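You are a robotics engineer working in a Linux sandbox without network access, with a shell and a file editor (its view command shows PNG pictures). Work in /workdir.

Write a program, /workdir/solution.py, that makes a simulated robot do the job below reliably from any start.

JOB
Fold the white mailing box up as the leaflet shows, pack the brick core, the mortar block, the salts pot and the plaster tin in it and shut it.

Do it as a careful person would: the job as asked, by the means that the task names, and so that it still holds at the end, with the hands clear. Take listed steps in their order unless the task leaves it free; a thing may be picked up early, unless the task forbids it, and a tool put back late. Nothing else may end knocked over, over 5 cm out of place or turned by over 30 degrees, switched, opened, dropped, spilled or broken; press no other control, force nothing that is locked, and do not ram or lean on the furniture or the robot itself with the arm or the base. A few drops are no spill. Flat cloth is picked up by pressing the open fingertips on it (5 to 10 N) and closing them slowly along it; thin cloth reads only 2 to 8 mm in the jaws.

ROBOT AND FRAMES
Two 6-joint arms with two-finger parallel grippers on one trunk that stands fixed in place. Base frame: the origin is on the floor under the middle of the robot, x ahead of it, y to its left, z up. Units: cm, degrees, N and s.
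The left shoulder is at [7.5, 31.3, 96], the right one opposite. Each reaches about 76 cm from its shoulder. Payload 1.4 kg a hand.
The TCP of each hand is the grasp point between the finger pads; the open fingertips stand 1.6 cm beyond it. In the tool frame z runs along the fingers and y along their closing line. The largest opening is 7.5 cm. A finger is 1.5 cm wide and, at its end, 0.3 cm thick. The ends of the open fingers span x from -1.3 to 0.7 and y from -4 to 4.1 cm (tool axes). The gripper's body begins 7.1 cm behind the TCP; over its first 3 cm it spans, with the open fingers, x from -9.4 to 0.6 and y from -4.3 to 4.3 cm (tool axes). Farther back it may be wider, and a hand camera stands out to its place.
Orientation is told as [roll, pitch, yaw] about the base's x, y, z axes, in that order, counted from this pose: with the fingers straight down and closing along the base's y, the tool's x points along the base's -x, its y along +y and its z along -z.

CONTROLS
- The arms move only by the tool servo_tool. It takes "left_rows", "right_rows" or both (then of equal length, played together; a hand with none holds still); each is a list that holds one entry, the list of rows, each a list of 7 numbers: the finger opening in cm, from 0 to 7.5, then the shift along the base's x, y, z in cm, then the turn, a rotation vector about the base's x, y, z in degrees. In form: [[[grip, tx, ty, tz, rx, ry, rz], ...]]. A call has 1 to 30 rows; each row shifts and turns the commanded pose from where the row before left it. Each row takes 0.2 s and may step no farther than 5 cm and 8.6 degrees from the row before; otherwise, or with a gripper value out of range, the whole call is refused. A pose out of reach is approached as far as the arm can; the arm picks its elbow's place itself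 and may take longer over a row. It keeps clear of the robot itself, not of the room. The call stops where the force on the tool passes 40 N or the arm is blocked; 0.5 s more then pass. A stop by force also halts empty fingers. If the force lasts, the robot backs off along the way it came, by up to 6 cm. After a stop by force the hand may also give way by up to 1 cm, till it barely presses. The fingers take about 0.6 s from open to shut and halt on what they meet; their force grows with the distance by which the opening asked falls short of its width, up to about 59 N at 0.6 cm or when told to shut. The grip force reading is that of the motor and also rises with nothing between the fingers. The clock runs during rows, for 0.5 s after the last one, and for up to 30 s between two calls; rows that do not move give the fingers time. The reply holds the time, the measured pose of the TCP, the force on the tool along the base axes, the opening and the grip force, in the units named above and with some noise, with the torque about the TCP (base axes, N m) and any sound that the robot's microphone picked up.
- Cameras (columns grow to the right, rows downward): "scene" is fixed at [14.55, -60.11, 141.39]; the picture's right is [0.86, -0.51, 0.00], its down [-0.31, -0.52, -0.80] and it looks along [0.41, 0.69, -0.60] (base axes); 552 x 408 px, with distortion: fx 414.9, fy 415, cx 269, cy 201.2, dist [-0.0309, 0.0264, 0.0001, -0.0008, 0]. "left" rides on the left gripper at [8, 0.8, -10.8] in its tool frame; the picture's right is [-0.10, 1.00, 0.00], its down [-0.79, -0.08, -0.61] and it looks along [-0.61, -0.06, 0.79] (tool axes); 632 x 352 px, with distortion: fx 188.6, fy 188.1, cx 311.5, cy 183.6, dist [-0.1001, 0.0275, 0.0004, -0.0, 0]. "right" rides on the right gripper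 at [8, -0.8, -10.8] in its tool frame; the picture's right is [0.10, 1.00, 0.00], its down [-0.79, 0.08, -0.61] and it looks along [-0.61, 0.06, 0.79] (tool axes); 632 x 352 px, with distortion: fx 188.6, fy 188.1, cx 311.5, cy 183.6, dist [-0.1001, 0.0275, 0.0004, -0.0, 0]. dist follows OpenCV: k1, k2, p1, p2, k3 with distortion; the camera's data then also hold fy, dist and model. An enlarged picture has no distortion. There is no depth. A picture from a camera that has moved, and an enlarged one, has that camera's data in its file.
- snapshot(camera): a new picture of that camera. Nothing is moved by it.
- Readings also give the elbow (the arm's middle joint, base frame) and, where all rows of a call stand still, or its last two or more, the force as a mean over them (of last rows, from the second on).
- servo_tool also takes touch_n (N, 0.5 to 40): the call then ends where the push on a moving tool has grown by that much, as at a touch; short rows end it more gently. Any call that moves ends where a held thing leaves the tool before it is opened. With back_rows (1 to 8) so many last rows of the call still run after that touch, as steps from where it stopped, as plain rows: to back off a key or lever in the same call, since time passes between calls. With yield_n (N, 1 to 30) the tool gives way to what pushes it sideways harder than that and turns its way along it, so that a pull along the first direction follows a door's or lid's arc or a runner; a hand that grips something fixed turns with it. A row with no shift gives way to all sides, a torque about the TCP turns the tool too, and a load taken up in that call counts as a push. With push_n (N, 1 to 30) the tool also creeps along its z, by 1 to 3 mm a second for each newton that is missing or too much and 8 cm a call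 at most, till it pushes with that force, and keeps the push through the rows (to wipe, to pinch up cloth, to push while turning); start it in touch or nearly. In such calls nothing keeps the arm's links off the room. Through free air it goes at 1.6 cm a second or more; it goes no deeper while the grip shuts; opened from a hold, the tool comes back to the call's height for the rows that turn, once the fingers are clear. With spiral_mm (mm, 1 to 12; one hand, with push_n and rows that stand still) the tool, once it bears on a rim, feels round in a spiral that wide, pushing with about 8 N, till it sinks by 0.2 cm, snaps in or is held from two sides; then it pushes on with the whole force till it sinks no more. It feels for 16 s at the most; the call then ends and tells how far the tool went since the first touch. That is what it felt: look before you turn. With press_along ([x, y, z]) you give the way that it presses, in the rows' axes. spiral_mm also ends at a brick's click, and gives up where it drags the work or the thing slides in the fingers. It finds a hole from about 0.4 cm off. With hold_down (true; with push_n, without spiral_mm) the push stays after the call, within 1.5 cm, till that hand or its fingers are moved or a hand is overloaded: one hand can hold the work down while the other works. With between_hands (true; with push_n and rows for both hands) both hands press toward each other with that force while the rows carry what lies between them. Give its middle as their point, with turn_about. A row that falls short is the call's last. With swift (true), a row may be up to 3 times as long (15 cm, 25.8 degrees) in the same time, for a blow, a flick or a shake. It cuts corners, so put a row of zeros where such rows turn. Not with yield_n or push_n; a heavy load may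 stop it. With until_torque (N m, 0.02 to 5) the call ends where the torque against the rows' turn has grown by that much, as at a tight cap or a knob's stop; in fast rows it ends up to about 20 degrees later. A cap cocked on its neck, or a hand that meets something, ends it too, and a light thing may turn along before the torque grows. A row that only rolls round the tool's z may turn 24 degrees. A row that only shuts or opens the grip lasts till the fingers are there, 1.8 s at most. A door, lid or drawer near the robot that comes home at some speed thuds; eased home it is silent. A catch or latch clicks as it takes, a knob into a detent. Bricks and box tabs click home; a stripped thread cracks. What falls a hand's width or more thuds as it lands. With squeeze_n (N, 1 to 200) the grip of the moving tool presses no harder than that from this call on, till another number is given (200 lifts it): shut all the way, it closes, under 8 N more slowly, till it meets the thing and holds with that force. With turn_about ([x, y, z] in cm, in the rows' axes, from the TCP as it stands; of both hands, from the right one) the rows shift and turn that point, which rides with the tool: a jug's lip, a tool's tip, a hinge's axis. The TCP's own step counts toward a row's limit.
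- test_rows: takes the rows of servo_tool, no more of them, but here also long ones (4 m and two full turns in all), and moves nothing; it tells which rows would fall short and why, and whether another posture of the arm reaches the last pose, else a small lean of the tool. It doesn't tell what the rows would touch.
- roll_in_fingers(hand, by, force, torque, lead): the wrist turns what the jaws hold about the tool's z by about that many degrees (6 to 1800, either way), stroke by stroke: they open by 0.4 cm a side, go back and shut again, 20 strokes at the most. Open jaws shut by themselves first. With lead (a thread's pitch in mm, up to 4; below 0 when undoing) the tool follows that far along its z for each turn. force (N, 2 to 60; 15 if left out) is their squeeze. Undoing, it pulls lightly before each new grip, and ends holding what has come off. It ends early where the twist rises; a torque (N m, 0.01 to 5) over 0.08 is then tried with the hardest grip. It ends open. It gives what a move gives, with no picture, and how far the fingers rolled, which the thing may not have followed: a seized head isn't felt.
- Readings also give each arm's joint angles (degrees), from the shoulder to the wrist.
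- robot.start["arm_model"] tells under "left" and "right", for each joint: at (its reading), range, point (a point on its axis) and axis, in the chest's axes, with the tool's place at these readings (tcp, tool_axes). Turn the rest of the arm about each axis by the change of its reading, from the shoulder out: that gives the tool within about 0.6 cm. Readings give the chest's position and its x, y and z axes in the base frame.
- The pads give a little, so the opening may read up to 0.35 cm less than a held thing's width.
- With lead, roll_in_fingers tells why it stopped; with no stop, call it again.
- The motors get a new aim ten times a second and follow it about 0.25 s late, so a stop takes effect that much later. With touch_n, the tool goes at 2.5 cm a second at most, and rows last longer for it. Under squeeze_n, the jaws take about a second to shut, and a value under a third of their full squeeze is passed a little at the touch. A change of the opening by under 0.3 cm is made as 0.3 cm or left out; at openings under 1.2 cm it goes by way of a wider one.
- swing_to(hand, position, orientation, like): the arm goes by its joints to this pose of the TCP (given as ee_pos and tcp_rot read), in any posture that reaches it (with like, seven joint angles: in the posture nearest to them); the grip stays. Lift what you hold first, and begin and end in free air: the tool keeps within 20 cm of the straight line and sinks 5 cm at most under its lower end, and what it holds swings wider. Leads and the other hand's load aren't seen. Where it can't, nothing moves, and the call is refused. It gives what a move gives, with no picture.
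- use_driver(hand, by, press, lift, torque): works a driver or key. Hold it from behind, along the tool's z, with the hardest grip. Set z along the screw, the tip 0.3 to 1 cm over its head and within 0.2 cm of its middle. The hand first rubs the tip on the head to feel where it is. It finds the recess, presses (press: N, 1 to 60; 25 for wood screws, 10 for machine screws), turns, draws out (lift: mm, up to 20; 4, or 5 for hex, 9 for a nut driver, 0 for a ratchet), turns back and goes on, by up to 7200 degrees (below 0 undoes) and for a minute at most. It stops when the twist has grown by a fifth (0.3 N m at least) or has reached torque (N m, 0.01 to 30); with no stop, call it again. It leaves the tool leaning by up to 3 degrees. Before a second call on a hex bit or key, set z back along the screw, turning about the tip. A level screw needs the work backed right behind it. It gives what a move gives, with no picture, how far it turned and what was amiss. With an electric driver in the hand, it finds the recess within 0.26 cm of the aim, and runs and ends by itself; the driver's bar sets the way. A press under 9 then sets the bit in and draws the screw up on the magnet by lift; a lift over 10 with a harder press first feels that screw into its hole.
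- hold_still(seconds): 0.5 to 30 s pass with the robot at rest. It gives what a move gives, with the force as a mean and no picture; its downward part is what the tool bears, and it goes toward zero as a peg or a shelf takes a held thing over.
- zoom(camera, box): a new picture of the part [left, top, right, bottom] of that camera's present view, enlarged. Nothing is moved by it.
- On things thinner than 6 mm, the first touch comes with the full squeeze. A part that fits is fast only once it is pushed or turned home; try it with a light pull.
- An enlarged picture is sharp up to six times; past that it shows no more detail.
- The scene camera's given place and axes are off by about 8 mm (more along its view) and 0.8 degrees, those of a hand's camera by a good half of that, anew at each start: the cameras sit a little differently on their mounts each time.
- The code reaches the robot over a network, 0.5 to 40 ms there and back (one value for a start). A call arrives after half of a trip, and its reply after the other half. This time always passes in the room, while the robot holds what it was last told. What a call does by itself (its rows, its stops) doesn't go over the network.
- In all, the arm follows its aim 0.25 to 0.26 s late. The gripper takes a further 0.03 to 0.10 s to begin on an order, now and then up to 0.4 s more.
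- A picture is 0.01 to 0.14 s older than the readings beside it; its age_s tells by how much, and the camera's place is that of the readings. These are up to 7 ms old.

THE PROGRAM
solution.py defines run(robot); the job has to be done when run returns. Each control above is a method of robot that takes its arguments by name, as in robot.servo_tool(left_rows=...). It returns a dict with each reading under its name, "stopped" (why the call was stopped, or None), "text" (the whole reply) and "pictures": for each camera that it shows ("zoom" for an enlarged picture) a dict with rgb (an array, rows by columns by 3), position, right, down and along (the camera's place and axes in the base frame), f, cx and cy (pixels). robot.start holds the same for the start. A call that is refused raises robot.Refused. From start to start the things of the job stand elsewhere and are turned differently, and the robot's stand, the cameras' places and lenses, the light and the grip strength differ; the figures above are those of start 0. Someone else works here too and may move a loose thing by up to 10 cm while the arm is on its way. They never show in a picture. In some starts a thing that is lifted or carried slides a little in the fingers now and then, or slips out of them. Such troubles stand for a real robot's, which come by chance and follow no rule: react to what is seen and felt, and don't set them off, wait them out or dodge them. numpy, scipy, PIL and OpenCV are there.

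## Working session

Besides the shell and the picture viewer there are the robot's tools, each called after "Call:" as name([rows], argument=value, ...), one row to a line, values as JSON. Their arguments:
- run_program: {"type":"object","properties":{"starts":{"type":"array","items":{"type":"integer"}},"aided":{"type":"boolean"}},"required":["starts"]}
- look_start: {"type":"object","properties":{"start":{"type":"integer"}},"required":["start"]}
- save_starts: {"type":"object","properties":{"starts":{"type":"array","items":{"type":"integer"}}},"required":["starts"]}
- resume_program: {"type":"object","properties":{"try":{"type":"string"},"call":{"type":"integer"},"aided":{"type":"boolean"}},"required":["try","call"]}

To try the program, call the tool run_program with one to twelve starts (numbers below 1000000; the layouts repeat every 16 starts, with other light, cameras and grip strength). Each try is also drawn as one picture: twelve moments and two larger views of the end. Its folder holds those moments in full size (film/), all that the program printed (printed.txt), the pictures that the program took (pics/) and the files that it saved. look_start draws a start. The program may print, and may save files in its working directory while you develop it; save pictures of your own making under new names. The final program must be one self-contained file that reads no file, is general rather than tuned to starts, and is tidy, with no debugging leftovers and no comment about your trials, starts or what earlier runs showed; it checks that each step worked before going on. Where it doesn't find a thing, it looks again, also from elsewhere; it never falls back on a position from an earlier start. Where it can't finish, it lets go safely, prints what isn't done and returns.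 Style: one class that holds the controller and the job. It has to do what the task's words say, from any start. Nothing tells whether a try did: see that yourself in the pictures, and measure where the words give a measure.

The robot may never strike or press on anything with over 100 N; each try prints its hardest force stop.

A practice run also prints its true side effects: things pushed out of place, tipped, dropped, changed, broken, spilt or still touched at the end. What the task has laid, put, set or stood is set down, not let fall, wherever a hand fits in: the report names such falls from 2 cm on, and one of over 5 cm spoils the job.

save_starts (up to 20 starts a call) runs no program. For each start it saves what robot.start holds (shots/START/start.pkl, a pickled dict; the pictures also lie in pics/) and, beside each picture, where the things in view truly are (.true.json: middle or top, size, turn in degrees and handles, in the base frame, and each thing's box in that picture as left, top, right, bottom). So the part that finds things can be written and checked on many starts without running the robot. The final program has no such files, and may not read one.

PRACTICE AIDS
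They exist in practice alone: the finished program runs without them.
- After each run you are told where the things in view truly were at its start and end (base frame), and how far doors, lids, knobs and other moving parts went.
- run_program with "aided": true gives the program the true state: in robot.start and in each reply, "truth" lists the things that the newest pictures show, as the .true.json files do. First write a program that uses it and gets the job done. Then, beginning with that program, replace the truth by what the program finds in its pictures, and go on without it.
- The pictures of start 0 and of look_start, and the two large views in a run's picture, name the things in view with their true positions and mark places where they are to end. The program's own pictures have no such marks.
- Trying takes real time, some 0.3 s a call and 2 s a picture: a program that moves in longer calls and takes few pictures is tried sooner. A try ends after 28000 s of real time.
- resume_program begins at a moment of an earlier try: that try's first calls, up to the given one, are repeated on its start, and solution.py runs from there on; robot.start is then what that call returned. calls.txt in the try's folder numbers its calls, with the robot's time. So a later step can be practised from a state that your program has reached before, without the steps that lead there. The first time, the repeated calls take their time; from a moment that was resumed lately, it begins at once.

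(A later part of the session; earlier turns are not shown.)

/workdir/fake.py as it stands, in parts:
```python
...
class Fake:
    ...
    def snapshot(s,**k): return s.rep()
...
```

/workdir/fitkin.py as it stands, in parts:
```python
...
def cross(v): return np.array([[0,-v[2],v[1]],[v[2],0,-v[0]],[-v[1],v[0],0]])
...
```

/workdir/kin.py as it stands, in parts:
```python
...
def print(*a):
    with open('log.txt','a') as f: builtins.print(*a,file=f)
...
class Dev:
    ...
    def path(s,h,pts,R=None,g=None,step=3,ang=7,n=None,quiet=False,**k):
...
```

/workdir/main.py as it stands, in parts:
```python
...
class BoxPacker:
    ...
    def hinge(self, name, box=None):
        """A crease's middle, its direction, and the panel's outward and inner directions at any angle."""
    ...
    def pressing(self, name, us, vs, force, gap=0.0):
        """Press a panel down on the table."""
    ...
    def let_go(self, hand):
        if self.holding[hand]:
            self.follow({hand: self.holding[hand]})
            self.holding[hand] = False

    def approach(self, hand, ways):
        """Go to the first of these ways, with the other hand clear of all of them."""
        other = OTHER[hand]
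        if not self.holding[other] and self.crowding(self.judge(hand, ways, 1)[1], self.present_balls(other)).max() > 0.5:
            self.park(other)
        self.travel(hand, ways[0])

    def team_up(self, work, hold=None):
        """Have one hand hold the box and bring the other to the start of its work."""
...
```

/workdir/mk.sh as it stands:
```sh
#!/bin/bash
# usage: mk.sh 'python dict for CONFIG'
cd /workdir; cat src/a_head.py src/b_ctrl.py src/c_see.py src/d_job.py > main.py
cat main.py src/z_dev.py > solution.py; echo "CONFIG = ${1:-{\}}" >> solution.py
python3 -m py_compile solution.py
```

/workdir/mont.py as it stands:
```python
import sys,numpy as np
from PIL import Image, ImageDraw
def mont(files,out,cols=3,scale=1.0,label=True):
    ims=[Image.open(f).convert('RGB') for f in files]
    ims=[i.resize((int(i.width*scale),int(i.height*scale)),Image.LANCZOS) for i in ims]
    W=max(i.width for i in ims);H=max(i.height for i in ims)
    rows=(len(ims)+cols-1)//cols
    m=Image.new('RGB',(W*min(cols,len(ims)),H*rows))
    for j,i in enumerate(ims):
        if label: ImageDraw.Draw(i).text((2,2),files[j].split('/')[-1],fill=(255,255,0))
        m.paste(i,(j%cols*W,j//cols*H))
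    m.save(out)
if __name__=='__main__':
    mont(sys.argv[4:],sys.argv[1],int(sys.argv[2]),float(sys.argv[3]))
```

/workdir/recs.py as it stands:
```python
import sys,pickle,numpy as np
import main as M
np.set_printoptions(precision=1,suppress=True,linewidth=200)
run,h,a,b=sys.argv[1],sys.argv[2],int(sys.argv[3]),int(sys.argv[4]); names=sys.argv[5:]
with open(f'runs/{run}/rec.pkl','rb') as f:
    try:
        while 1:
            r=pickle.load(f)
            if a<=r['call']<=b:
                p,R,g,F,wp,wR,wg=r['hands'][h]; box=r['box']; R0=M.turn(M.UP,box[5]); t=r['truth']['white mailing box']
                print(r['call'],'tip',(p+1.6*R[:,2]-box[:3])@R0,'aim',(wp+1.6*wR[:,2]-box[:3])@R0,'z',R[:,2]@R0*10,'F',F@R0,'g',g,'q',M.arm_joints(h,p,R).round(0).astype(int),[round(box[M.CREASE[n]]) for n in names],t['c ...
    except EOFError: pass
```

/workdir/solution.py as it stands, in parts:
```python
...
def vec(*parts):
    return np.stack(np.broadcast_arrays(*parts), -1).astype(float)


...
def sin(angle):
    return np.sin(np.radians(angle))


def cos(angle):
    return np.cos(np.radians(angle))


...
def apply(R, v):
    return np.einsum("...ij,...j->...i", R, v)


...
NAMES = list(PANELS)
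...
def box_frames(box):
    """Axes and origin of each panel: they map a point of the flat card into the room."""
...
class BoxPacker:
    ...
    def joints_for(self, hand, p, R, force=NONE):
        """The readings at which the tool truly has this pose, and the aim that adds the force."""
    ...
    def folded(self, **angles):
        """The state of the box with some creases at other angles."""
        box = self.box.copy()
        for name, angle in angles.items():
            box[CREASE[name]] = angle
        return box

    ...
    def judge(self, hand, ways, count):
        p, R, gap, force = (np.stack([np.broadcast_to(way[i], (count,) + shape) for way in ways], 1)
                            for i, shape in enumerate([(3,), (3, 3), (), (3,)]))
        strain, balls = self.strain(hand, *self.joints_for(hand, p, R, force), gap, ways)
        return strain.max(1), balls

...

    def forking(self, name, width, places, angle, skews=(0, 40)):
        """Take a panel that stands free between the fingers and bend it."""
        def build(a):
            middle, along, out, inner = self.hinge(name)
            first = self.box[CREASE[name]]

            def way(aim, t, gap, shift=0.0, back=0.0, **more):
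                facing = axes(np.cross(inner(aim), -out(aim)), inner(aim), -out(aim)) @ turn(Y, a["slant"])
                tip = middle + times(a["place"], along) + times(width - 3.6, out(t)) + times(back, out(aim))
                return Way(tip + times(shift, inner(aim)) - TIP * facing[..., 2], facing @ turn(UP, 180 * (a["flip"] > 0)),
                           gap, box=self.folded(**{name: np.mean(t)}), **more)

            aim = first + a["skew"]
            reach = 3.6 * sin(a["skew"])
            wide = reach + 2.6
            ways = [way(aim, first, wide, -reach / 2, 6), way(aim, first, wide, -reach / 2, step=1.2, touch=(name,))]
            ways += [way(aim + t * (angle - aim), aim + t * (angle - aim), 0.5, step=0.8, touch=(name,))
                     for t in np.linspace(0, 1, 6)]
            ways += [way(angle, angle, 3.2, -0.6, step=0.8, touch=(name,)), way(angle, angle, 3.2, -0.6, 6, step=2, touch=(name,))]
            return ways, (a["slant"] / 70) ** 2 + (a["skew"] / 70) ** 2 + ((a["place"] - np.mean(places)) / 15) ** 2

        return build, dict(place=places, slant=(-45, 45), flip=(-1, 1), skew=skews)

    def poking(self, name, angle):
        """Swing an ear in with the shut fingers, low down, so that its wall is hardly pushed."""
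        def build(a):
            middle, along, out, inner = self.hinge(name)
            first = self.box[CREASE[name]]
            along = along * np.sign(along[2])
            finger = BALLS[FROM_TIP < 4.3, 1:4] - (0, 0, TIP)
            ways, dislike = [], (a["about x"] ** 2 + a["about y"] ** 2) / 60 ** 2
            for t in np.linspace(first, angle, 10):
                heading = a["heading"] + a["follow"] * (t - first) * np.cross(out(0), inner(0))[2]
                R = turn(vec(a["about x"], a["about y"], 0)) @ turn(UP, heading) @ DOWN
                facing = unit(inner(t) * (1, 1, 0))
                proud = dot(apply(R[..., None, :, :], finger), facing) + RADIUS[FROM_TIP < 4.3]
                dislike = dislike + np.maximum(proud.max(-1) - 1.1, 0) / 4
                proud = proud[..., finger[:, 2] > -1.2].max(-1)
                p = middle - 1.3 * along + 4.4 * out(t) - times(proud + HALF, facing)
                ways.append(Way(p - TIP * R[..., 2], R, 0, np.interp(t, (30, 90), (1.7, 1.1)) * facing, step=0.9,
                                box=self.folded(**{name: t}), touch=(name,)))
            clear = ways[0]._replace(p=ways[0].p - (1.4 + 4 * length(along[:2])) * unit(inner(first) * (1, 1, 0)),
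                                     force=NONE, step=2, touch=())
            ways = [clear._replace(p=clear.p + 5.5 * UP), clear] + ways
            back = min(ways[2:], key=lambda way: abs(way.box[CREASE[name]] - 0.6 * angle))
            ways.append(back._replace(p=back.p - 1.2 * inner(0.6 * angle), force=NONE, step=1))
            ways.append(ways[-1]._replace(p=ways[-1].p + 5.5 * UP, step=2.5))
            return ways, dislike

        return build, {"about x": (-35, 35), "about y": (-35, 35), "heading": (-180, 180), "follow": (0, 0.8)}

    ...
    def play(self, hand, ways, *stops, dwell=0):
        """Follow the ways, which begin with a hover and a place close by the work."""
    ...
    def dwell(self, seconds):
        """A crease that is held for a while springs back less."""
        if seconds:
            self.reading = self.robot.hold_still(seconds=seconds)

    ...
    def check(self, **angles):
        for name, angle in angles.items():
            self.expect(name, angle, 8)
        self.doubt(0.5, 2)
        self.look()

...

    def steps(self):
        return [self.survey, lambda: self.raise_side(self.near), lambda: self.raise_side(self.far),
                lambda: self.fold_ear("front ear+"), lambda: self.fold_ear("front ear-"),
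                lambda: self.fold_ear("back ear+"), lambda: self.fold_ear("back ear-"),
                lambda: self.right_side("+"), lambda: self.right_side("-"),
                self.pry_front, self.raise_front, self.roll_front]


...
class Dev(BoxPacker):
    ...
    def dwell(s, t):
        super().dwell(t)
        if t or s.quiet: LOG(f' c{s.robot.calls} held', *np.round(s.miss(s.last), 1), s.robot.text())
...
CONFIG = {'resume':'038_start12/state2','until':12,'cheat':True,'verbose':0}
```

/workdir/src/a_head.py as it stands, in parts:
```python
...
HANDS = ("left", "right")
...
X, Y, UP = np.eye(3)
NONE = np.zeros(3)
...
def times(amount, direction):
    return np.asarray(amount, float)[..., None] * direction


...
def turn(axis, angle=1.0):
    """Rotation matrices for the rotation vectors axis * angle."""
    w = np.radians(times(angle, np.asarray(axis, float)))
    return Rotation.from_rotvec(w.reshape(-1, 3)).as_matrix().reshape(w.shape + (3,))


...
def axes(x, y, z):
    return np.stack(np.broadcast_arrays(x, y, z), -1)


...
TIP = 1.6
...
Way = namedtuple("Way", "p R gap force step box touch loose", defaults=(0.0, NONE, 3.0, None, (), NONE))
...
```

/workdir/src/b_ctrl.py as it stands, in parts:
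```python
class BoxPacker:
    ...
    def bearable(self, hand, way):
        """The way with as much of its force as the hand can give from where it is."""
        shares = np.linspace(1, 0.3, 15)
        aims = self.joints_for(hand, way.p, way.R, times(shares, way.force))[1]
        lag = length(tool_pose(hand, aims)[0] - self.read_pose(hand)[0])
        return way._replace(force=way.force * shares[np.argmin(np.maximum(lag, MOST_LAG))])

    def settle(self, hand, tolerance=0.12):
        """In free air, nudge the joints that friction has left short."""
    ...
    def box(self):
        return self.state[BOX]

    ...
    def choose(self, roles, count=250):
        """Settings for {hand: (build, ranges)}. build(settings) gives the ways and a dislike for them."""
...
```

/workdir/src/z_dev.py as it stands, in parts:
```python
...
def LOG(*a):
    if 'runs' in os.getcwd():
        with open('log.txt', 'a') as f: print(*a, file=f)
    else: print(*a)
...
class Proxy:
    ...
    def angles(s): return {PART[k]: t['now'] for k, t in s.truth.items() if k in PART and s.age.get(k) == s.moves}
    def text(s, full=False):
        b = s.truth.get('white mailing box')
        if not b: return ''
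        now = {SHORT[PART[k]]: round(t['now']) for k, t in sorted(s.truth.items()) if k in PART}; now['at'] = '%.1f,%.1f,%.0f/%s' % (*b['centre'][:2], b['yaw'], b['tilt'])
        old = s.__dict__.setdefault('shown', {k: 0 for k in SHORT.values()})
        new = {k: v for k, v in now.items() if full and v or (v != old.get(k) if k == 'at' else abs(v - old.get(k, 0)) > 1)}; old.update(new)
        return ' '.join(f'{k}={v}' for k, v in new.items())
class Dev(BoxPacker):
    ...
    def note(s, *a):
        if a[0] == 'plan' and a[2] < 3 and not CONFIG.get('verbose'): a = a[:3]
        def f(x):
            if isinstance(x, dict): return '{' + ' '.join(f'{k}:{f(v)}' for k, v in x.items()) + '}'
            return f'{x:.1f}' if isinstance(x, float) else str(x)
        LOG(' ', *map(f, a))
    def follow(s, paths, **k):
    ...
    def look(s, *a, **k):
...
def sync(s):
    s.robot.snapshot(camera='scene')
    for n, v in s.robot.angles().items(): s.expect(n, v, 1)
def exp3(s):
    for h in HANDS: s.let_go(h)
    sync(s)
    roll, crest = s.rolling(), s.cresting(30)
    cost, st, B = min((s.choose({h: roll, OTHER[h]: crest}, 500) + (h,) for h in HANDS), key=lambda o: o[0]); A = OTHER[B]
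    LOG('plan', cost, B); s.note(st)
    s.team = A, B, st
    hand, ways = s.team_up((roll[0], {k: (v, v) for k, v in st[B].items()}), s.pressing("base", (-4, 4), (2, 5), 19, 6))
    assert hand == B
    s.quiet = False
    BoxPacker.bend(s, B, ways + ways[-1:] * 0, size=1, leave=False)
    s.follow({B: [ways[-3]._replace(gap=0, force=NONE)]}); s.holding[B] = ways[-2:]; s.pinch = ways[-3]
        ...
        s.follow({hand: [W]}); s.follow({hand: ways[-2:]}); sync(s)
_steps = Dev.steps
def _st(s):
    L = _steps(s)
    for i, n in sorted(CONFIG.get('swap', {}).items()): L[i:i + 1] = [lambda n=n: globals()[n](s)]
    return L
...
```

```bash
cd /workdir; ls runs/042_start12/pics | tail -4; python3 mont.py /tmp/m.png 2 1 $(ls runs/042_start12/pics/*.png | tail -3)
```

```text
437_left.json
437_left.png
438_right.json
438_right.png
```

View /tmp/m.png

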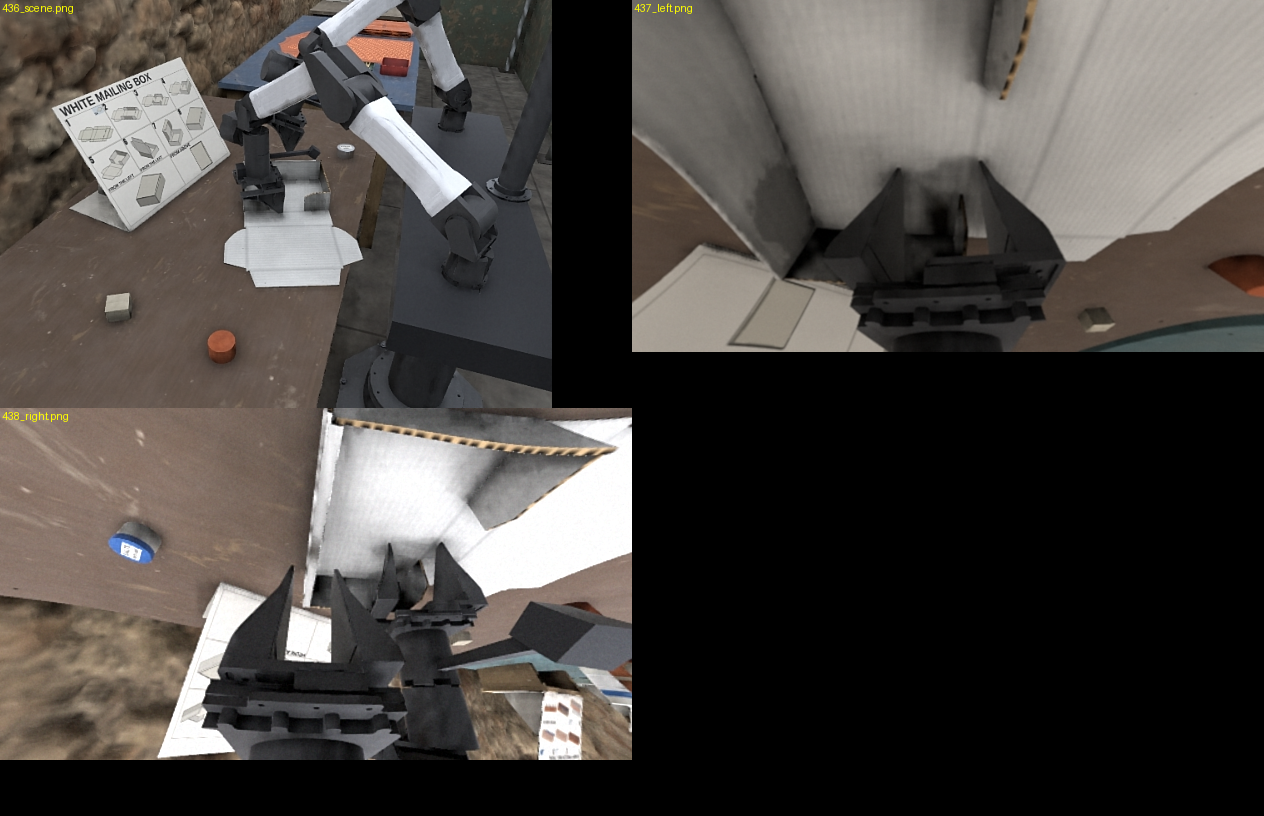

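```bash
cd /workdir; python3 - <<'E'
z=open('src/z_dev.py').read()
i=z.index('def exp3'); j=z.index('_steps = Dev.steps')
z=z[:i]+'''def exp1(s):
    sync(s)
    build, ranges = s.pressing("top", (-5, 5), (-13.7, -13.7), 8)
    def across(a):
        return build(dict(a, heading=s.box[5] + 90 + a['heading'] + 180 * (a['flip'] > 0)))
    ranges.update(heading=(-25, 25), flip=(-1, 1), lean=(-10, 10), tip=(-15, 15))
    hand, ways = s.team_up((across, ranges))
    s.follow({hand: ways[1:2]}); s.settle(hand)
    for f in (8, 12, 16, 20, 24, 28, 31):
        s.follow({hand: [s.bearable(hand, ways[2]._replace(force=-f * UP))]}); s.robot.snapshot(camera=hand); LOG(s.robot.angles())
    s.follow({hand: [ways[1]._replace(step=0.2), ways[0]]}); sync(s)
'''+z[j:]
z=z.replace("for i, n in sorted(CONFIG.get('swap', {}).items()): L[i:i + 1]","for i, n in sorted(CONFIG.get('swap', {}).items()): L += [None] * (i - len(L)); L[i:i + 1]")
open('src/z_dev.py','w').write(z)
E
./mk.sh "{'resume':'042_start12/state12','until':13,'cheat':True,'swap':{12:'exp1'}}"
```

```text
(no output)
```

Call:
resume_program(try="042_start12", call=401, aided=true)

```text
start 12: the program ran to its end; ended at 613 s after 24 calls; force stops 0; side effects: lab box is still touched; picture: runs/043_start12/film.png
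truly, at the start (base frame, cm): white mailing box middle [44.7, -0.7, 74.1], turned 23.0 degrees; brick core middle [41.2, 47.7, 75.4], turned -167.0 degrees; white mailing box inside top [44.7, -0.5, 74.3], turned 23.0 degrees; mortar block middle [61.8, 45.7, 75.4], turned 29.0 degrees; salts pot middle [58.8, -26.2, 75.5], turned 160.0 degrees; plaster tin middle [33.2, -27.1, 75.3], turned -158.0 degrees; white mailing box left side middle [32.8, -5.7, 74.1], turned to 0.0 degrees (shut 90.0, open 0.0); white mailing box left front ear middle [36.8, -15.1, 74.1], turned to -0.0 degrees (shut 90.0, open 0.0); white mailing box left back ear middle [28.9, 3.8, 74.1], turned to 0.0 degrees (shut 90.0, open 0.0); white mailing box front wall middle [48.8, -10.3, 74.1], turned to -0.0 degrees (shut 90.0, open 0.0); white mailing box wall top middle [50.0, -13.1, 74.1], turned to -0.0 degrees (shut 90.0, open 0.0); white mailing box left lid wing middle [25.9, 13.8, 74.1], turned to 0.0 degrees (shut 90.0, open 0.0); white mailing box lid middle [36.9, 18.1, 74.1], turned to 0.0 degrees (shut 90.0, open 0.0); white mailing box inner wall middle [51.1, -15.9, 74.1], turned to -0.0 degrees (shut 90.0, open 0.0); white mailing box lid flap middle [33.2, 26.8, 74.1], turned to 0.0 degrees (shut 90.0, open 0.0); white mailing box back wall middle [40.7, 9.0, 74.1], turned to -0.0 degrees (shut 90.0, open 0.0)
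truly, at the end (base frame, cm): white mailing box middle [44.4, -0.6, 74.1], turned 20.0 degrees; brick core middle [41.2, 47.7, 75.4], turned -167.0 degrees; white mailing box inside top [44.3, -0.4, 74.3], turned 20.0 degrees; mortar block middle [61.8, 45.7, 75.4], turned 29.0 degrees; salts pot middle [58.8, -26.2, 75.5], turned 160.0 degrees; plaster tin middle [33.2, -27.1, 75.3], turned -158.0 degrees; white mailing box right back ear middle [48.7, 8.7, 77.0], turned to 91.7 degrees (shut 90.0, open 0.0); white mailing box back wall middle [40.8, 9.2, 74.1], turned to 0.0 degrees (shut 90.0, open 0.0); white mailing box right side middle [54.0, 3.0, 76.9], turned to 88.3 degrees (shut 90.0, open 0.0); white mailing box left back ear middle [35.1, 3.9, 76.8], turned to 88.4 degrees (shut 90.0, open 0.0); white mailing box wall top middle [47.0, -7.5, 79.8], turned to 69.7 degrees (shut 90.0, open 0.0); white mailing box inner wall middle [46.8, -7.1, 77.2], turned to 108.4 degrees (shut 90.0, open 0.0); white mailing box front wall middle [47.1, -7.8, 76.9], turned to 89.8 degrees (shut 90.0, open 0.0); white mailing box left side middle [35.0, -4.1, 76.9], turned to 91.3 degrees (shut 90.0, open 0.0); white mailing box lid middle [37.3, 18.5, 74.2], turned to -0.0 degrees (shut 90.0, open 0.0); white mailing box right lid wing middle [48.2, 22.9, 74.2], turned to 0.0 degrees (shut 90.0, open 0.0)
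truly, parts that move: white mailing box left side turns from 90 (shut) to 0 (open) degrees: 0 at the start, 0 to 93.7 on the way, 91.3 at the end; white mailing box left front ear turns from 90 (shut) to 0 (open) degrees: -0 at the start, -33.5 to 151.9 on the way, 89.6 at the end; white mailing box left back ear turns from 90 (shut) to 0 (open) degrees: 0 at the start, -36.2 to 153.7 on the way, 88.4 at the end; white mailing box front wall turns from 90 (shut) to 0 (open) degrees: -0 at the start, -9.6 to 90.7 on the way, 89.8 at the end; white mailing box wall top turns from 90 (shut) to 0 (open) degrees: -0 at the start, -0.5 to 97.5 on the way, 69.7 at the end; white mailing box left lid wing turns from 90 (shut) to 0 (open) degrees: 0 at the start, 0 to 0 on the way, 0 at the end; white mailing box lid turns from 90 (shut) to 0 (open) degrees: 0 at the start, 0 to 0 on the way, -0 at the end; white mailing box inner wall turns from 90 (shut) to 0 (open) degrees: -0 at the start, -0.2 to 109.6 on the way, 108.4 at the end
```

```bash
cd /workdir; cat runs/043_start12/log.txt | cut -c1-170 | grep -v "^{" | tail -70
```

```text
== 12 <lambda> call 401
  plan right 2.2
 c407 r | front=90 inner=109 be-=88 fe-=90 s-=91 be+=92 fe+=90 s+=88 top=70 at=44.4,-0.6,20/0
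 c410 r z5.8 -0.4 -0.1 0.2 F 0.4 0.3 -9.8 | 
 c412 r z5.8 -0.3 -0.1 0.3 F 0.1 0.2 -13.9 | 
 c414 r z5.7 -0.3 -0.2 0.4 F -0.1 0.2 -18.6 | 
 c416 r z5.5 -0.5 -0.2 0.3 F -0.6 -0.0 -22.1 | 
 c418 r z5.1 -0.6 -0.3 0.1 F -1.0 -0.1 -24.5 | 
 c420 r z5.1 -0.6 -0.3 0.1 F -1.1 -0.1 -25.7 | 
 c422 r z5.1 -0.6 -0.3 0.1 F -1.1 -0.1 -25.1 | 
== end call 425 front=90 inner=108 be-=88 fe-=90 s-=91 be+=92 fe+=90 s+=88 top=70 at=44.4,-0.6,20/0
```

```bash
cd /workdir; grep "^{" runs/043_start12/log.txt | cut -c1-220; python3 recs.py 043_start12 right 408 424 front top inner | sed 's/ q \[[^]]*\]//' | cut -c1-170; ls runs | tail -2
```

```text
{'side-': 91.3, 'back ear-': 88.4, 'front': 89.8, 'top': 69.7, 'lid': -0.0, 'inner': 108.6, 'back': 0.0, 'wing+': 0.0, 'back ear+': 91.7, 'side+': 88.3}
{'side-': 91.3, 'back ear-': 88.4, 'front': 89.8, 'top': 69.7, 'lid': -0.0, 'inner': 108.5, 'back': 0.0, 'wing+': 0.0, 'back ear+': 91.7, 'side+': 88.3}
{'side-': 91.3, 'back ear-': 88.4, 'front': 89.8, 'top': 69.7, 'lid': -0.0, 'inner': 108.5, 'back': 0.0, 'wing+': 0.0, 'back ear+': 91.7, 'side+': 88.3}
{'side-': 91.3, 'back ear-': 88.4, 'front': 89.8, 'top': 69.8, 'lid': -0.0, 'inner': 108.4, 'back': 0.0, 'wing+': 0.0, 'back ear+': 91.7, 'side+': 88.3}
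{'side-': 91.3, 'back ear-': 88.4, 'front': 89.8, 'top': 69.8, 'lid': -0.0, 'inner': 108.4, 'back': 0.0, 'wing+': 0.0, 'back ear+': 91.7, 'side+': 88.3}
{'side-': 91.3, 'back ear-': 88.4, 'front': 89.8, 'top': 69.8, 'lid': -0.0, 'inner': 108.3, 'back': 0.0, 'wing+': 0.0, 'back ear+': 91.7, 'side+': 88.3}
{'side-': 91.3, 'back ear-': 88.4, 'front': 89.8, 'top': 69.8, 'lid': -0.0, 'inner': 108.3, 'back': 0.0, 'wing+': 0.0, 'back ear+': 91.7, 'side+': 88.3}
408 tip [-5.5 -7.1  6.3] aim [-5.1 -7.1  6.5] z [ 2.1 -0.8 -9.7] F [ 0.3 -0.1  0.3] g 0.0 [90, 70, 109] [44.4, -0.6] 20.0 0
409 tip [-5.  -7.2  6.6] aim [-5.1 -7.1  6.5] z [ 2.2 -0.9 -9.7] F [ 0.3  0.2 -1. ] g 0.0 [90, 70, 109] [44.4, -0.6] 20.0 0
410 tip [-5.4 -7.2  6. ] aim [-5.  -7.1  5.7] z [ 2.1 -0.9 -9.7] F [ 0.4  0.3 -9.8] g 0.0 [90, 70, 109] [44.4, -0.6] 20.0 0
412 tip [-5.3 -7.2  6.1] aim [-5.  -7.1  5.7] z [ 2.2 -0.9 -9.7] F [  0.1   0.2 -13.9] g 0.0 [90, 70, 108] [44.4, -0.6] 20.0 0
414 tip [-5.2 -7.3  6.2] aim [-5.  -7.1  5.7] z [ 2.2 -0.9 -9.7] F [ -0.1   0.2 -18.6] g 0.0 [90, 70, 108] [44.4, -0.6] 20.0 0
416 tip [-5.4 -7.3  6.1] aim [-5.  -7.1  5.7] z [ 2.2 -0.9 -9.7] F [ -0.6  -0.  -22.1] g 0.0 [90, 70, 108] [44.4, -0.6] 20.0 0
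418 tip [-5.5 -7.4  5.9] aim [-5.  -7.1  5.7] z [ 2.1 -0.9 -9.7] F [ -1.   -0.1 -24.5] g 0.0 [90, 70, 108] [44.4, -0.6] 20.0 0
420 tip [-5.5 -7.4  5.9] aim [-5.  -7.1  5.7] z [ 2.1 -0.9 -9.7] F [ -1.1  -0.1 -25.7] g 0.0 [90, 70, 108] [44.4, -0.6] 20.0 0
422 tip [-5.5 -7.4  5.9] aim [-5.  -7.1  5.7] z [ 2.1 -0.9 -9.7] F [ -1.1  -0.1 -25.1] g 0.0 [90, 70, 108] [44.4, -0.6] 20.0 0
424 tip [-5.7 -6.9 13. ] aim [-5.6 -6.9 13.2] z [ 2.2 -0.8 -9.7] F [ 0.2 -0.1 -0.2] g 0.0 [90, 70, 108] [44.4, -0.6] 20.0 0
042_start12
043_start12
```

```bash
cd /workdir
python3 - <<'E'
z=open('src/z_dev.py').read()
i=z.index('def exp1'); j=z.index('_steps = Dev.steps')
z=z[:i]+'''def crest(s, us):
    build, ranges = s.pressing("top", us, (-13.7, -13.7), 24)
    def across(a):
        return build(dict(a, heading=s.box[5] + 90 + a['heading'] + 180 * (a['flip'] > 0)))
    ranges.update(heading=(-40, 40), flip=(-1, 1), lean=(-15, 15), tip=(-25, 25))
    return across, ranges
def exp1(s):
    sync(s)
    for h in HANDS: s.let_go(h)
    roles = {h: crest(s, (-9, 9)) for h in HANDS}
    cost, st = s.choose(roles, 600); s.note('both', cost, st)
    W = {h: roles[h][0](st[h])[0] for h in HANDS}
    for h in HANDS:
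        s.approach(h, W[h]); s.look((h,)); W[h] = roles[h][0](st[h])[0]
        s.follow({h: W[h][1:2]}); s.settle(h); s.follow({h: [W[h][2]._replace(force=-8 * UP)]}); s.holding[h] = [W[h][1]._replace(step=0.2), W[h][0]]
    for f in (12, 16, 20, 24, 28, 31):
        s.follow({h: [s.bearable(h, W[h][2]._replace(force=-f * UP))] for h in HANDS}); sync(s); LOG(s.robot.text(True))
    for h in HANDS: s.let_go(h)
    sync(s)
'''+z[j:]
open('src/z_dev.py','w').write(z)
E
./mk.sh "{'resume':'042_start12/state12','until':13,'cheat':True,'swap':{12:'exp1'}}"
```

```text
(no output)
```

Call:
resume_program(try="042_start12", call=401, aided=true)

```text
start 12: the program ran to its end; ended at 636 s after 34 calls; force stops 0; side effects: lab box roll is still touched; picture: runs/044_start12/film.png
truly, at the start (base frame, cm): white mailing box middle [44.7, -0.7, 74.1], turned 23.0 degrees; brick core middle [41.2, 47.7, 75.4], turned -167.0 degrees; white mailing box inside top [44.7, -0.5, 74.3], turned 23.0 degrees; mortar block middle [61.8, 45.7, 75.4], turned 29.0 degrees; salts pot middle [58.8, -26.2, 75.5], turned 160.0 degrees; plaster tin middle [33.2, -27.1, 75.3], turned -158.0 degrees; white mailing box left side middle [32.8, -5.7, 74.1], turned to 0.0 degrees (shut 90.0, open 0.0); white mailing box left front ear middle [36.8, -15.1, 74.1], turned to -0.0 degrees (shut 90.0, open 0.0); white mailing box left back ear middle [28.9, 3.8, 74.1], turned to 0.0 degrees (shut 90.0, open 0.0); white mailing box front wall middle [48.8, -10.3, 74.1], turned to -0.0 degrees (shut 90.0, open 0.0); white mailing box wall top middle [50.0, -13.1, 74.1], turned to -0.0 degrees (shut 90.0, open 0.0); white mailing box left lid wing middle [25.9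, 13.8, 74.1], turned to 0.0 degrees (shut 90.0, open 0.0); white mailing box lid middle [36.9, 18.1, 74.1], turned to 0.0 degrees (shut 90.0, open 0.0); white mailing box inner wall middle [51.1, -15.9, 74.1], turned to -0.0 degrees (shut 90.0, open 0.0); white mailing box lid flap middle [33.2, 26.8, 74.1], turned to 0.0 degrees (shut 90.0, open 0.0); white mailing box back wall middle [40.7, 9.0, 74.1], turned to -0.0 degrees (shut 90.0, open 0.0)
truly, at the end (base frame, cm): white mailing box middle [44.4, -0.6, 74.2], turned 21.0 degrees; brick core middle [41.2, 47.7, 75.4], turned -167.0 degrees; white mailing box inside top [44.3, -0.4, 74.3], turned 21.0 degrees; mortar block middle [61.8, 45.7, 75.4], turned 29.0 degrees; salts pot middle [58.8, -26.2, 75.5], turned 160.0 degrees; plaster tin middle [33.2, -27.1, 75.3], turned -158.0 degrees; white mailing box wall top middle [47.0, -7.5, 79.8], turned to 70.8 degrees (shut 90.0, open 0.0); white mailing box inner wall middle [46.8, -7.1, 77.2], turned to 106.7 degrees (shut 90.0, open 0.0); white mailing box front wall middle [47.1, -7.8, 76.9], turned to 89.7 degrees (shut 90.0, open 0.0); white mailing box left side middle [35.0, -4.1, 76.9], turned to 91.3 degrees (shut 90.0, open 0.0); white mailing box right front ear middle [53.8, -4.9, 77.0], turned to 89.6 degrees (shut 90.0, open 0.0); white mailing box right side middle [54.0, 3.0, 76.9], turned to 88.4 degrees (shut 90.0, open 0.0); white mailing box left back ear middle [35.1, 3.8, 76.8], turned to 88.4 degrees (shut 90.0, open 0.0); white mailing box right back ear middle [48.7, 8.8, 77.0], turned to 91.7 degrees (shut 90.0, open 0.0); white mailing box back wall middle [40.7, 9.2, 74.2], turned to -0.0 degrees (shut 90.0, open 0.0); white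 mailing box left lid wing middle [26.1, 14.6, 74.2], turned to 0.0 degrees (shut 90.0, open 0.0)
truly, parts that move: white mailing box left side turns from 90 (shut) to 0 (open) degrees: 0 at the start, 0 to 91.3 on the way, 91.3 at the end; white mailing box left front ear turns from 90 (shut) to 0 (open) degrees: -0 at the start, -0 to -0 on the way, -0 at the end; white mailing box left back ear turns from 90 (shut) to 0 (open) degrees: 0 at the start, 0 to 88.4 on the way, 88.4 at the end; white mailing box front wall turns from 90 (shut) to 0 (open) degrees: -0 at the start, -0 to 89.8 on the way, 89.7 at the end; white mailing box wall top turns from 90 (shut) to 0 (open) degrees: -0 at the start, -0 to 70.8 on the way, 70.8 at the end; white mailing box left lid wing turns from 90 (shut) to 0 (open) degrees: 0 at the start, 0 to 0 on the way, 0 at the end; white mailing box lid turns from 90 (shut) to 0 (open) degrees: 0 at the start, 0 to 0 on the way, 0 at the end; white mailing box inner wall turns from 90 (shut) to 0 (open) degrees: -0 at the start, -0 to 109 on the way, 106.7 at the end
```

```bash
cd /workdir; cat runs/044_start12/log.txt | cut -c1-220 | tail -50
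```

```text
== 12 <lambda> call 401
 c403 l | front=90 inner=109 be-=88 fe-=90 s-=91 be+=92 fe+=90 s+=88 top=70 at=44.4,-0.6,21/0
  both 10.0 {left:{u:-9.0 v:-13.7 heading:-40.0 lean:9.1 tip:-12.3 flip:0.1} right:{u:-1.5 v:-13.7 heading:-30.8 lean:-9.4 tip:-5.1 flip:-0.3}}
 c412 l z5.5 -0.1 -0.1 0.1 F -0.4 0.5 -6.3 | 
 c420 r z5.7 -0.3 -0.0 0.2 F -0.3 -0.2 -7.3 | 
 c421 l z5.4 -0.1 -0.2 0.2 F -0.5 0.7 -10.3 | inner=107
 c421 r z5.7 -0.3 -0.0 0.3 F -0.5 -0.2 -11.5 | 
front=90 inner=107 be-=88 fe-=90 s-=91 be+=92 fe+=90 s+=88 top=70 at=44.4,-0.6,21/0
 c423 l z5.3 -0.0 -0.3 0.2 F -0.4 0.5 -14.5 | 
 c423 r z5.6 -0.2 -0.0 0.4 F -0.8 -0.3 -15.7 | 
front=90 inner=107 be-=88 fe-=90 s-=91 be+=92 fe+=90 s+=88 top=71 at=44.4,-0.6,21/0
 c425 l z5.2 -0.0 -0.3 0.3 F -0.0 0.1 -18.5 | 
 c425 r z5.6 -0.2 -0.1 0.4 F -1.1 -0.4 -19.8 | 
front=90 inner=107 be-=88 fe-=90 s-=91 be+=92 fe+=90 s+=88 top=71 at=44.4,-0.6,21/0
 c427 l z5.2 -0.0 -0.3 0.3 F -0.1 0.1 -18.6 | 
 c427 r z5.3 -0.4 -0.1 0.3 F -1.3 -0.5 -24.2 | 
front=90 inner=107 be-=88 fe-=90 s-=91 be+=92 fe+=90 s+=88 top=71 at=44.4,-0.6,21/0
 c429 l z5.1 -0.0 -0.3 0.3 F -0.1 0.1 -19.1 | 
 c429 r z5.0 -0.5 -0.1 0.1 F -1.6 -0.6 -25.6 | 
front=90 inner=107 be-=88 fe-=90 s-=91 be+=92 fe+=90 s+=88 top=71 at=44.4,-0.6,21/0
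 c431 l z5.2 0.0 -0.3 0.3 F -0.1 0.1 -18.0 | 
 c431 r z4.9 -0.5 -0.1 0.1 F -1.8 -0.6 -26.4 | 
front=90 inner=107 be-=88 fe-=90 s-=91 be+=92 fe+=90 s+=88 top=71 at=44.4,-0.6,21/0
   ## left hand out of reach, approached as far as the arm can: row 2 (row 2: the arm would meet the other arm; short by 1.9 cm and 2.0 degrees)
   ## left hand out of reach, approached as far as the arm can: row 1 (row 1: the arm would meet the other arm; short by 1.9 cm and 0.0 degrees)
~~^^^^^^^^^^^^^^^^^
  File "solution.py", line 1202, in send
    try: return super().send(aims, **k)
                ~~~~~~~~~~~~^^^^^^^^^^^
  File "solution.py", line 415, in send
    raise Setback("the arm stopped: " + (stopped or "out of reach"))
<run_path>.Setback: the arm stopped: out of reach

== end call 435 front=90 inner=107 be-=88 fe-=90 s-=91 be+=92 fe+=90 s+=88 top=71 at=44.4,-0.6,21/0
```

```bash
cd /workdir
python3 - <<'E'
z=open('src/z_dev.py').read()
i=z.index('def crest'); j=z.index('_steps = Dev.steps')
z=z[:i]+'''def seating(s, depth, angle):
    def build(a):
        middle, along, out, inner = s.hinge("front")
        crest = middle + times(a["place"], along) + 5.7 * out(90) + 0.3 * inner(90)
        def way(aim, gap, rise=0.0, **more):
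            R = axes(np.cross(inner(aim), -out(aim)), inner(aim), -out(aim)) @ turn(Y, a["slant"]) @ turn(UP, 180 * (a["flip"] > 0))
            return Way(crest + times(rise - depth, out(90)) - TIP * R[..., 2], R, gap, touch=("front", "top", "inner"), **more)
        ways = [way(90, 3.5, 6), way(90, 3.5, step=1.5)] + [way(t, 0, force=-8 * UP, step=0.5) for t in np.arange(90, 90 + angle + 1, 5)]
        ways += [way(90 + angle, 3.5, step=1), way(90 + angle, 3.5, 6)]
        return ways, (a["slant"] / 30) ** 2 + (a["place"] / 6) ** 2
    return build, dict(place=(-4, 4), slant=(-25, 25), flip=(-1, 1))
def exp1(s):
    sync(s)
    for h in HANDS: s.let_go(h)
    work = seating(s, 2.0, 30)
    cost, st, h = min((s.choose({h: work}) + (h,) for h in HANDS), key=lambda o: o[0]); s.note('x', cost, st)
    W = work[0](st[h])[0]; s.approach(h, W); s.look(); W = work[0](st[h])[0]
    s.follow({h: W[1:2]}); s.settle(h)
    s.follow({h: [W[2]._replace(force=NONE)]})
    for w in W[2:-2]:
        s.follow({h: [w]}); sync(s); LOG({k: v for k, v in s.robot.angles().items() if k in ('front', 'top', 'inner')}, s.reading[h + '_grip_force'])
    s.follow({h: W[-2:]}); sync(s)
'''+z[j:]
open('src/z_dev.py','w').write(z)
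E
./mk.sh "{'resume':'042_start12/state12','until':13,'cheat':True,'swap':{12:'exp1'}}"
```

```text
(no output)
```

Call:
resume_program(try="042_start12", call=401, aided=true)

```text
start 12: the program ran to its end; ended at 617 s after 25 calls; force stops 0; side effects: none; picture: runs/045_start12/film.png
truly, at the start (base frame, cm): white mailing box middle [44.7, -0.7, 74.1], turned 23.0 degrees; brick core middle [41.2, 47.7, 75.4], turned -167.0 degrees; white mailing box inside top [44.7, -0.5, 74.3], turned 23.0 degrees; mortar block middle [61.8, 45.7, 75.4], turned 29.0 degrees; salts pot middle [58.8, -26.2, 75.5], turned 160.0 degrees; plaster tin middle [33.2, -27.1, 75.3], turned -158.0 degrees; white mailing box left side middle [32.8, -5.7, 74.1], turned to 0.0 degrees (shut 90.0, open 0.0); white mailing box left front ear middle [36.8, -15.1, 74.1], turned to -0.0 degrees (shut 90.0, open 0.0); white mailing box left back ear middle [28.9, 3.8, 74.1], turned to 0.0 degrees (shut 90.0, open 0.0); white mailing box front wall middle [48.8, -10.3, 74.1], turned to -0.0 degrees (shut 90.0, open 0.0); white mailing box wall top middle [50.0, -13.1, 74.1], turned to -0.0 degrees (shut 90.0, open 0.0); white mailing box left lid wing middle [25.9, 13.8, 74.1], turned to 0.0 degrees (shut 90.0, open 0.0); white mailing box lid middle [36.9, 18.1, 74.1], turned to 0.0 degrees (shut 90.0, open 0.0); white mailing box inner wall middle [51.1, -15.9, 74.1], turned to -0.0 degrees (shut 90.0, open 0.0); white mailing box lid flap middle [33.2, 26.8, 74.1], turned to 0.0 degrees (shut 90.0, open 0.0); white mailing box back wall middle [40.7, 9.0, 74.1], turned to -0.0 degrees (shut 90.0, open 0.0)
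truly, at the end (base frame, cm): white mailing box middle [44.3, -0.1, 74.2], turned 21.0 degrees; brick core middle [41.2, 47.7, 75.4], turned -167.0 degrees; white mailing box inside top [44.2, 0.1, 74.3], turned 21.0 degrees; mortar block middle [61.8, 45.7, 75.4], turned 29.0 degrees; salts pot middle [58.8, -26.2, 75.5], turned 160.0 degrees; plaster tin middle [33.2, -27.1, 75.3], turned -158.0 degrees; white mailing box wall top middle [46.9, -6.9, 79.6], turned to 90.8 degrees (shut 90.0, open 0.0); white mailing box inner wall middle [46.8, -6.6, 76.9], turned to 88.4 degrees (shut 90.0, open 0.0); white mailing box front wall middle [47.0, -7.2, 76.9], turned to 89.5 degrees (shut 90.0, open 0.0); white mailing box left side middle [34.9, -3.7, 76.9], turned to 91.4 degrees (shut 90.0, open 0.0); white mailing box right side middle [53.8, 3.6, 76.9], turned to 89.3 degrees (shut 90.0, open 0.0); white mailing box left back ear middle [35.0, 4.3, 76.8], turned to 88.2 degrees (shut 90.0, open 0.0); white mailing box right back ear middle [48.5, 9.3, 76.9], turned to 91.6 degrees (shut 90.0, open 0.0); white mailing box back wall middle [40.6, 9.7, 74.2], turned to -0.0 degrees (shut 90.0, open 0.0); white mailing box lid flap middle [33.7, 27.7, 74.1], turned to -0.0 degrees (shut 90.0, open 0.0); white mailing box lid middle [37.0, 18.9, 74.1], turned to 0.0 degrees (shut 90.0, open 0.0)
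truly, parts that move: white mailing box left side turns from 90 (shut) to 0 (open) degrees: 0 at the start, 0 to 91.4 on the way, 91.4 at the end; white mailing box left front ear turns from 90 (shut) to 0 (open) degrees: -0 at the start, -0 to -0 on the way, -0 at the end; white mailing box left back ear turns from 90 (shut) to 0 (open) degrees: 0 at the start, 0 to 88.4 on the way, 88.2 at the end; white mailing box front wall turns from 90 (shut) to 0 (open) degrees: -0 at the start, -0 to 90.5 on the way, 89.5 at the end; white mailing box wall top turns from 90 (shut) to 0 (open) degrees: -0 at the start, -0 to 92.1 on the way, 90.8 at the end; white mailing box left lid wing turns from 90 (shut) to 0 (open) degrees: 0 at the start, 0 to 0 on the way, 0 at the end; white mailing box lid turns from 90 (shut) to 0 (open) degrees: 0 at the start, 0 to 0 on the way, 0 at the end; white mailing box inner wall turns from 90 (shut) to 0 (open) degrees: -0 at the start, -0 to 111.2 on the way, 88.4 at the end
```

```bash
cd /workdir; cat runs/045_start12/log.txt | cut -c1-220 | tail -50
```

```text
== 12 <lambda> call 401
 c403 l | front=90 inner=109 be-=88 fe-=90 s-=91 be+=92 fe+=90 s+=88 top=70 at=44.4,-0.6,21/0
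  x 0.2 {right:{place:-0.5 slant:-10.3 flip:-1.0}}
 c409 r z3.8 -0.1 -0.1 0.0 F 0.4 0.1 -1.1 g 3.48 | 
 c410 r z3.5 -0.1 -0.0 -0.3 F -0.0 0.0 0.8 | inner=111 at=44.5,-0.8,21/0
 c411 r z3.4 0.0 -0.1 -0.1 F -0.5 -0.1 -7.7 | 
{'front': 90.1, 'top': 68.8, 'inner': 111.2} 50.7
 c413 r z3.5 -0.1 0.1 -0.1 F -0.6 -1.0 -5.9 | inner=109 at=44.4,-0.8,20/0
{'front': 90.5, 'top': 71.2, 'inner': 108.9} 51.2
 c415 r z3.4 0.1 0.6 -0.1 F -0.1 -1.9 -5.9 | inner=105 top=75 at=44.3,-0.3,21/0
{'front': 90.5, 'top': 75.3, 'inner': 105.0} 50.6
   ## heard: click, click
 c417 r z3.7 0.1 0.7 0.2 F 0.3 -2.0 -5.3 | inner=100 top=80 at=44.3,-0.2,21/1
{'front': 90.5, 'top': 79.8, 'inner': 100.5} 51.2
 c419 r z4.0 0.1 0.8 0.5 F 0.7 -1.9 -4.8 | back=2 inner=95 top=86 at=44.3,-0.1,21/2
{'front': 90.5, 'top': 85.8, 'inner': 94.7} 50.7
 c421 r z4.2 0.2 0.8 0.7 F 1.4 -1.8 -4.6 | inner=91 top=90 at=44.3,-0.1,21/3
{'front': 90.5, 'top': 89.8, 'inner': 90.7} 51.0
 c423 r z4.4 0.2 0.8 0.9 F 1.8 -1.4 -4.0 | back=4 inner=88 top=92 at=44.3,0.0,21/4
{'front': 90.5, 'top': 92.1, 'inner': 88.5} 51.1
 c425 r | back=0 at=44.3,-0.1,21/0
== end call 426 front=90 inner=88 be-=88 fe-=90 s-=91 be+=92 fe+=90 s+=89 top=91 at=44.3,-0.1,21/0
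```

```bash
cd /workdir
python3 - <<'E'
d=open('src/d_job.py').read()
i=d.index('    def forking'); j=d.index('    def poking')
d=d[:i]+'''    def gripping(self, name, us, vs, headings, boxes, force=NONE, wide=4.0, spare=()):
        """Pinch a panel and take it through these states of the box. The heading is the fingers' on the flat card."""
        k = NAMES.index(name)
        frames = [[part[k] for part in box_frames(box)] for box in boxes]

        def build(a):
            z = vec(cos(a["heading"]), sin(a["heading"]), 0)
            y = times(np.sign(a["flip"] + 1e-9), UP)
            grasp, at = axes(np.cross(y, z), y, z), vec(a["u"], a["v"], 0) - TIP * z

            def way(i, gap, back=0.0, **more):
                R, origin = frames[i]
                return Way(origin + apply(R, at - back * z), R @ grasp, gap, box=boxes[i], touch=(name,) + spare, **more)

            ways = [way(0, wide, 6.5), way(0, wide, step=1.5), way(0, 0, step=1)]
            ways += [way(i, 0, force=force, step=1.5) for i in range(1, len(boxes))]
            ways += [way(-1, 2.5, step=1), way(-1, 2.5, 6.5, step=2)]
            return ways, ((a["heading"] - np.mean(headings)) / 70) ** 2 + ((a["u"] - np.mean(us)) / 10) ** 2

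        return build, dict(u=us, v=vs, heading=headings, flip=(-1, 1))

    def seating(self):
        """Pinch the double wall and rock inwards, which shears the inner wall down into its slots."""
        def build(a):
            middle, along, out, inner = self.hinge("front")
            tip = middle + times(a["place"], along) + 3.7 * out(90) + 0.3 * inner(90)

            def way(aim, gap, rise=0.0, **more):
                R = axes(np.cross(inner(aim), -out(aim)), inner(aim), -out(aim)) @ turn(Y, a["slant"])
                return Way(tip + rise * UP - TIP * R[..., 2], R @ turn(UP, 180 * (a["flip"] > 0)), gap,
                           touch=("front", "top", "inner"), **more)

            ways = [way(90, 3.5, 6), way(90, 1.6, step=1), way(90, 0, step=0.5)]
            ways += [way(aim, 0, force=-10 * UP, step=0.5) for aim in (90, 105, 120)]
            return ways + [way(110, 3.5, step=1), way(110, 3.5, 6)], (a["slant"] / 30) ** 2 + (a["place"] / 6) ** 2

        return build, dict(place=(-4, 4), slant=(-25, 25), flip=(-1, 1))

'''+d[j:]
d=d.replace('''    def steps(self):''','''    def alone(self, work):
        """Bring the better placed hand to the start of a work that needs no other."""
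        for hand in HANDS:
            self.let_go(hand)
        cost, settings, hand = min((self.choose({h: work}) + (h,) for h in HANDS), key=lambda option: option[0])
        self.note("plan", hand, cost, settings)
        self.approach(hand, work[0](settings[hand])[0])
        self.look()
        return hand, work[0](settings[hand])[0]

    def seat_front(self):
        self.play(*self.alone(self.seating()))
        self.check(front=90, top=90, inner=90)

    def tipped(self, angle, back):
        """The box tipped up about its back crease."""
        box = self.folded(back=back)
        box[3] -= angle
        box[:3] += self.hinge("back")[0] - self.hinge("back", box)[0]
        return box

    def raise_back(self, angle=80):
        boxes = [self.tipped(t, t) for t in np.linspace(0, angle, 9)]
        boxes += [self.tipped(t, max(t, 0.55 * angle)) for t in np.linspace(angle, 0, 7)[1:]]
        build, ranges = self.gripping("front", (-4, 4), (-10.2, -10.2), (55, 125), boxes, -2 * UP, spare=("top", "inner"))
        hand, ways = self.alone((build, ranges))
        self.follow({hand: ways[1:2]})
        self.settle(hand)
        for i in range(2, 11, 2):
            self.follow({hand: ways[i:min(i + 2, 11)]})
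        self.dwell(10)
        self.follow({hand: ways[11:-2]})
        self.follow({hand: ways[-2:]})
        self.check(back=0.55 * angle)

    def steps(self):''')
d=d.replace("self.raise_front, self.roll_front]","self.raise_front, self.roll_front, self.seat_front, self.raise_back]")
open('src/d_job.py','w').write(d)
E
cat > plan.py <<'E'
# offline: load a saved state and evaluate an expression with the planner
import sys,os,pickle,numpy as np,importlib.util,time
sp=importlib.util.spec_from_file_location('sol','/workdir/solution.py'); S=importlib.util.module_from_spec(sp); sys.modules['sol']=S; sp.loader.exec_module(S)
from sol import *
def load(src):
    c,D,f=pickle.load(open(f'/workdir/runs/{src}.pkl','rb')); s=S.Dev.__new__(S.Dev); s.__dict__.update(D); return s
def show(s,roles,count=250):
    t=time.time(); c,st=s.choose(roles,count)
    print('%.1f'%c,{h:{k:round(float(v),1) for k,v in st[h].items()} for h in st},'%.0fs'%(time.time()-t)); return st
def detail(s,h,work,st):
    ways=work[0](st[h])[0]
    for w in ways:
        q,aim=s.joints_for(h,w.p,w.R,w.force); print('  ',np.round(q).astype(int),'%.1f'%s.judge(h,[w],1)[0][0])
E
./mk.sh "{'resume':'045_start12/state13','until':14,'cheat':True}"; cat > /tmp/p.py <<'E'
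import sys; sys.path.insert(0,'/workdir')
from plan import *
s=load('045_start12/state13'); print(s.box)
for angle in (60,75,90):
    boxes = [s.tipped(t, t) for t in np.linspace(0, angle, 9)]
    boxes += [s.tipped(t, max(t, 0.55 * angle)) for t in np.linspace(angle, 0, 7)[1:]]
    w = s.gripping("front", (-4, 4), (-10.2, -10.2), (55, 125), boxes, -2 * UP, spare=("top", "inner"))
    for h in ('right','left'): st=show(s,{h:w})
detail(s,'left',w,st)
E
python3 /tmp/p.py
```

```text
[44.61 -0.35 74.14  0.    0.   20.94  0.   -0.    0.   89.5  90.8  88.4  -0.    0.   -0.   89.3  -0.1  90.   91.6  91.4   0.   91.07 88.2 ]
0.4 {'right': {'u': -0.7, 'v': -10.2, 'heading': 66.6, 'flip': 0.1}} 0s
0.4 {'left': {'u': -1.1, 'v': -10.2, 'heading': 66.6, 'flip': 0.6}} 0s
0.7 {'right': {'u': -0.2, 'v': -10.2, 'heading': 58.8, 'flip': 0.7}} 0s
0.5 {'left': {'u': -1.1, 'v': -10.2, 'heading': 66.9, 'flip': 0.2}} 0s
7.6 {'right': {'u': -1.6, 'v': -10.2, 'heading': 55.0, 'flip': 0.9}} 0s
0.4 {'left': {'u': -1.1, 'v': -10.2, 'heading': 66.8, 'flip': 0.3}} 0s
   [-50  70  25  76  22 -73] 0.3
   [-48  73  32  64  22 -70] 0.1
   [-48  73  32  64  22 -70] 0.3
   [-46  53  67  39  17 -69] 0.2
   [-43  39  88  21  12 -69] 0.2
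   [-40  29 106   4   6 -69] 0.2
   [-36  21 121 -13  -1 -71] 0.2
   [-31  16 135 -31  -9 -73] 0.2
   [-25  17 146 -53 -17 -78] 0.2
   [-19  27 155 -81 -26 -84] 0.4
   [ -13   45  157 -113  -33  -94] 29.9
   [-21  23 152 -71 -23 -82] 0.2
   [-29  16 139 -38 -12 -75] 0.2
   [-36  21 121 -13  -1 -71] 0.2
   [-41  32 100  10   8 -69] 0.2
   [-45  48  75  33  16 -69] 0.2
   [-48  73  32  64  22 -70] 0.3
   [-48  73  32  64  22 -70] 0.2
   [-50  70  25  76  22 -73] 0.3
```

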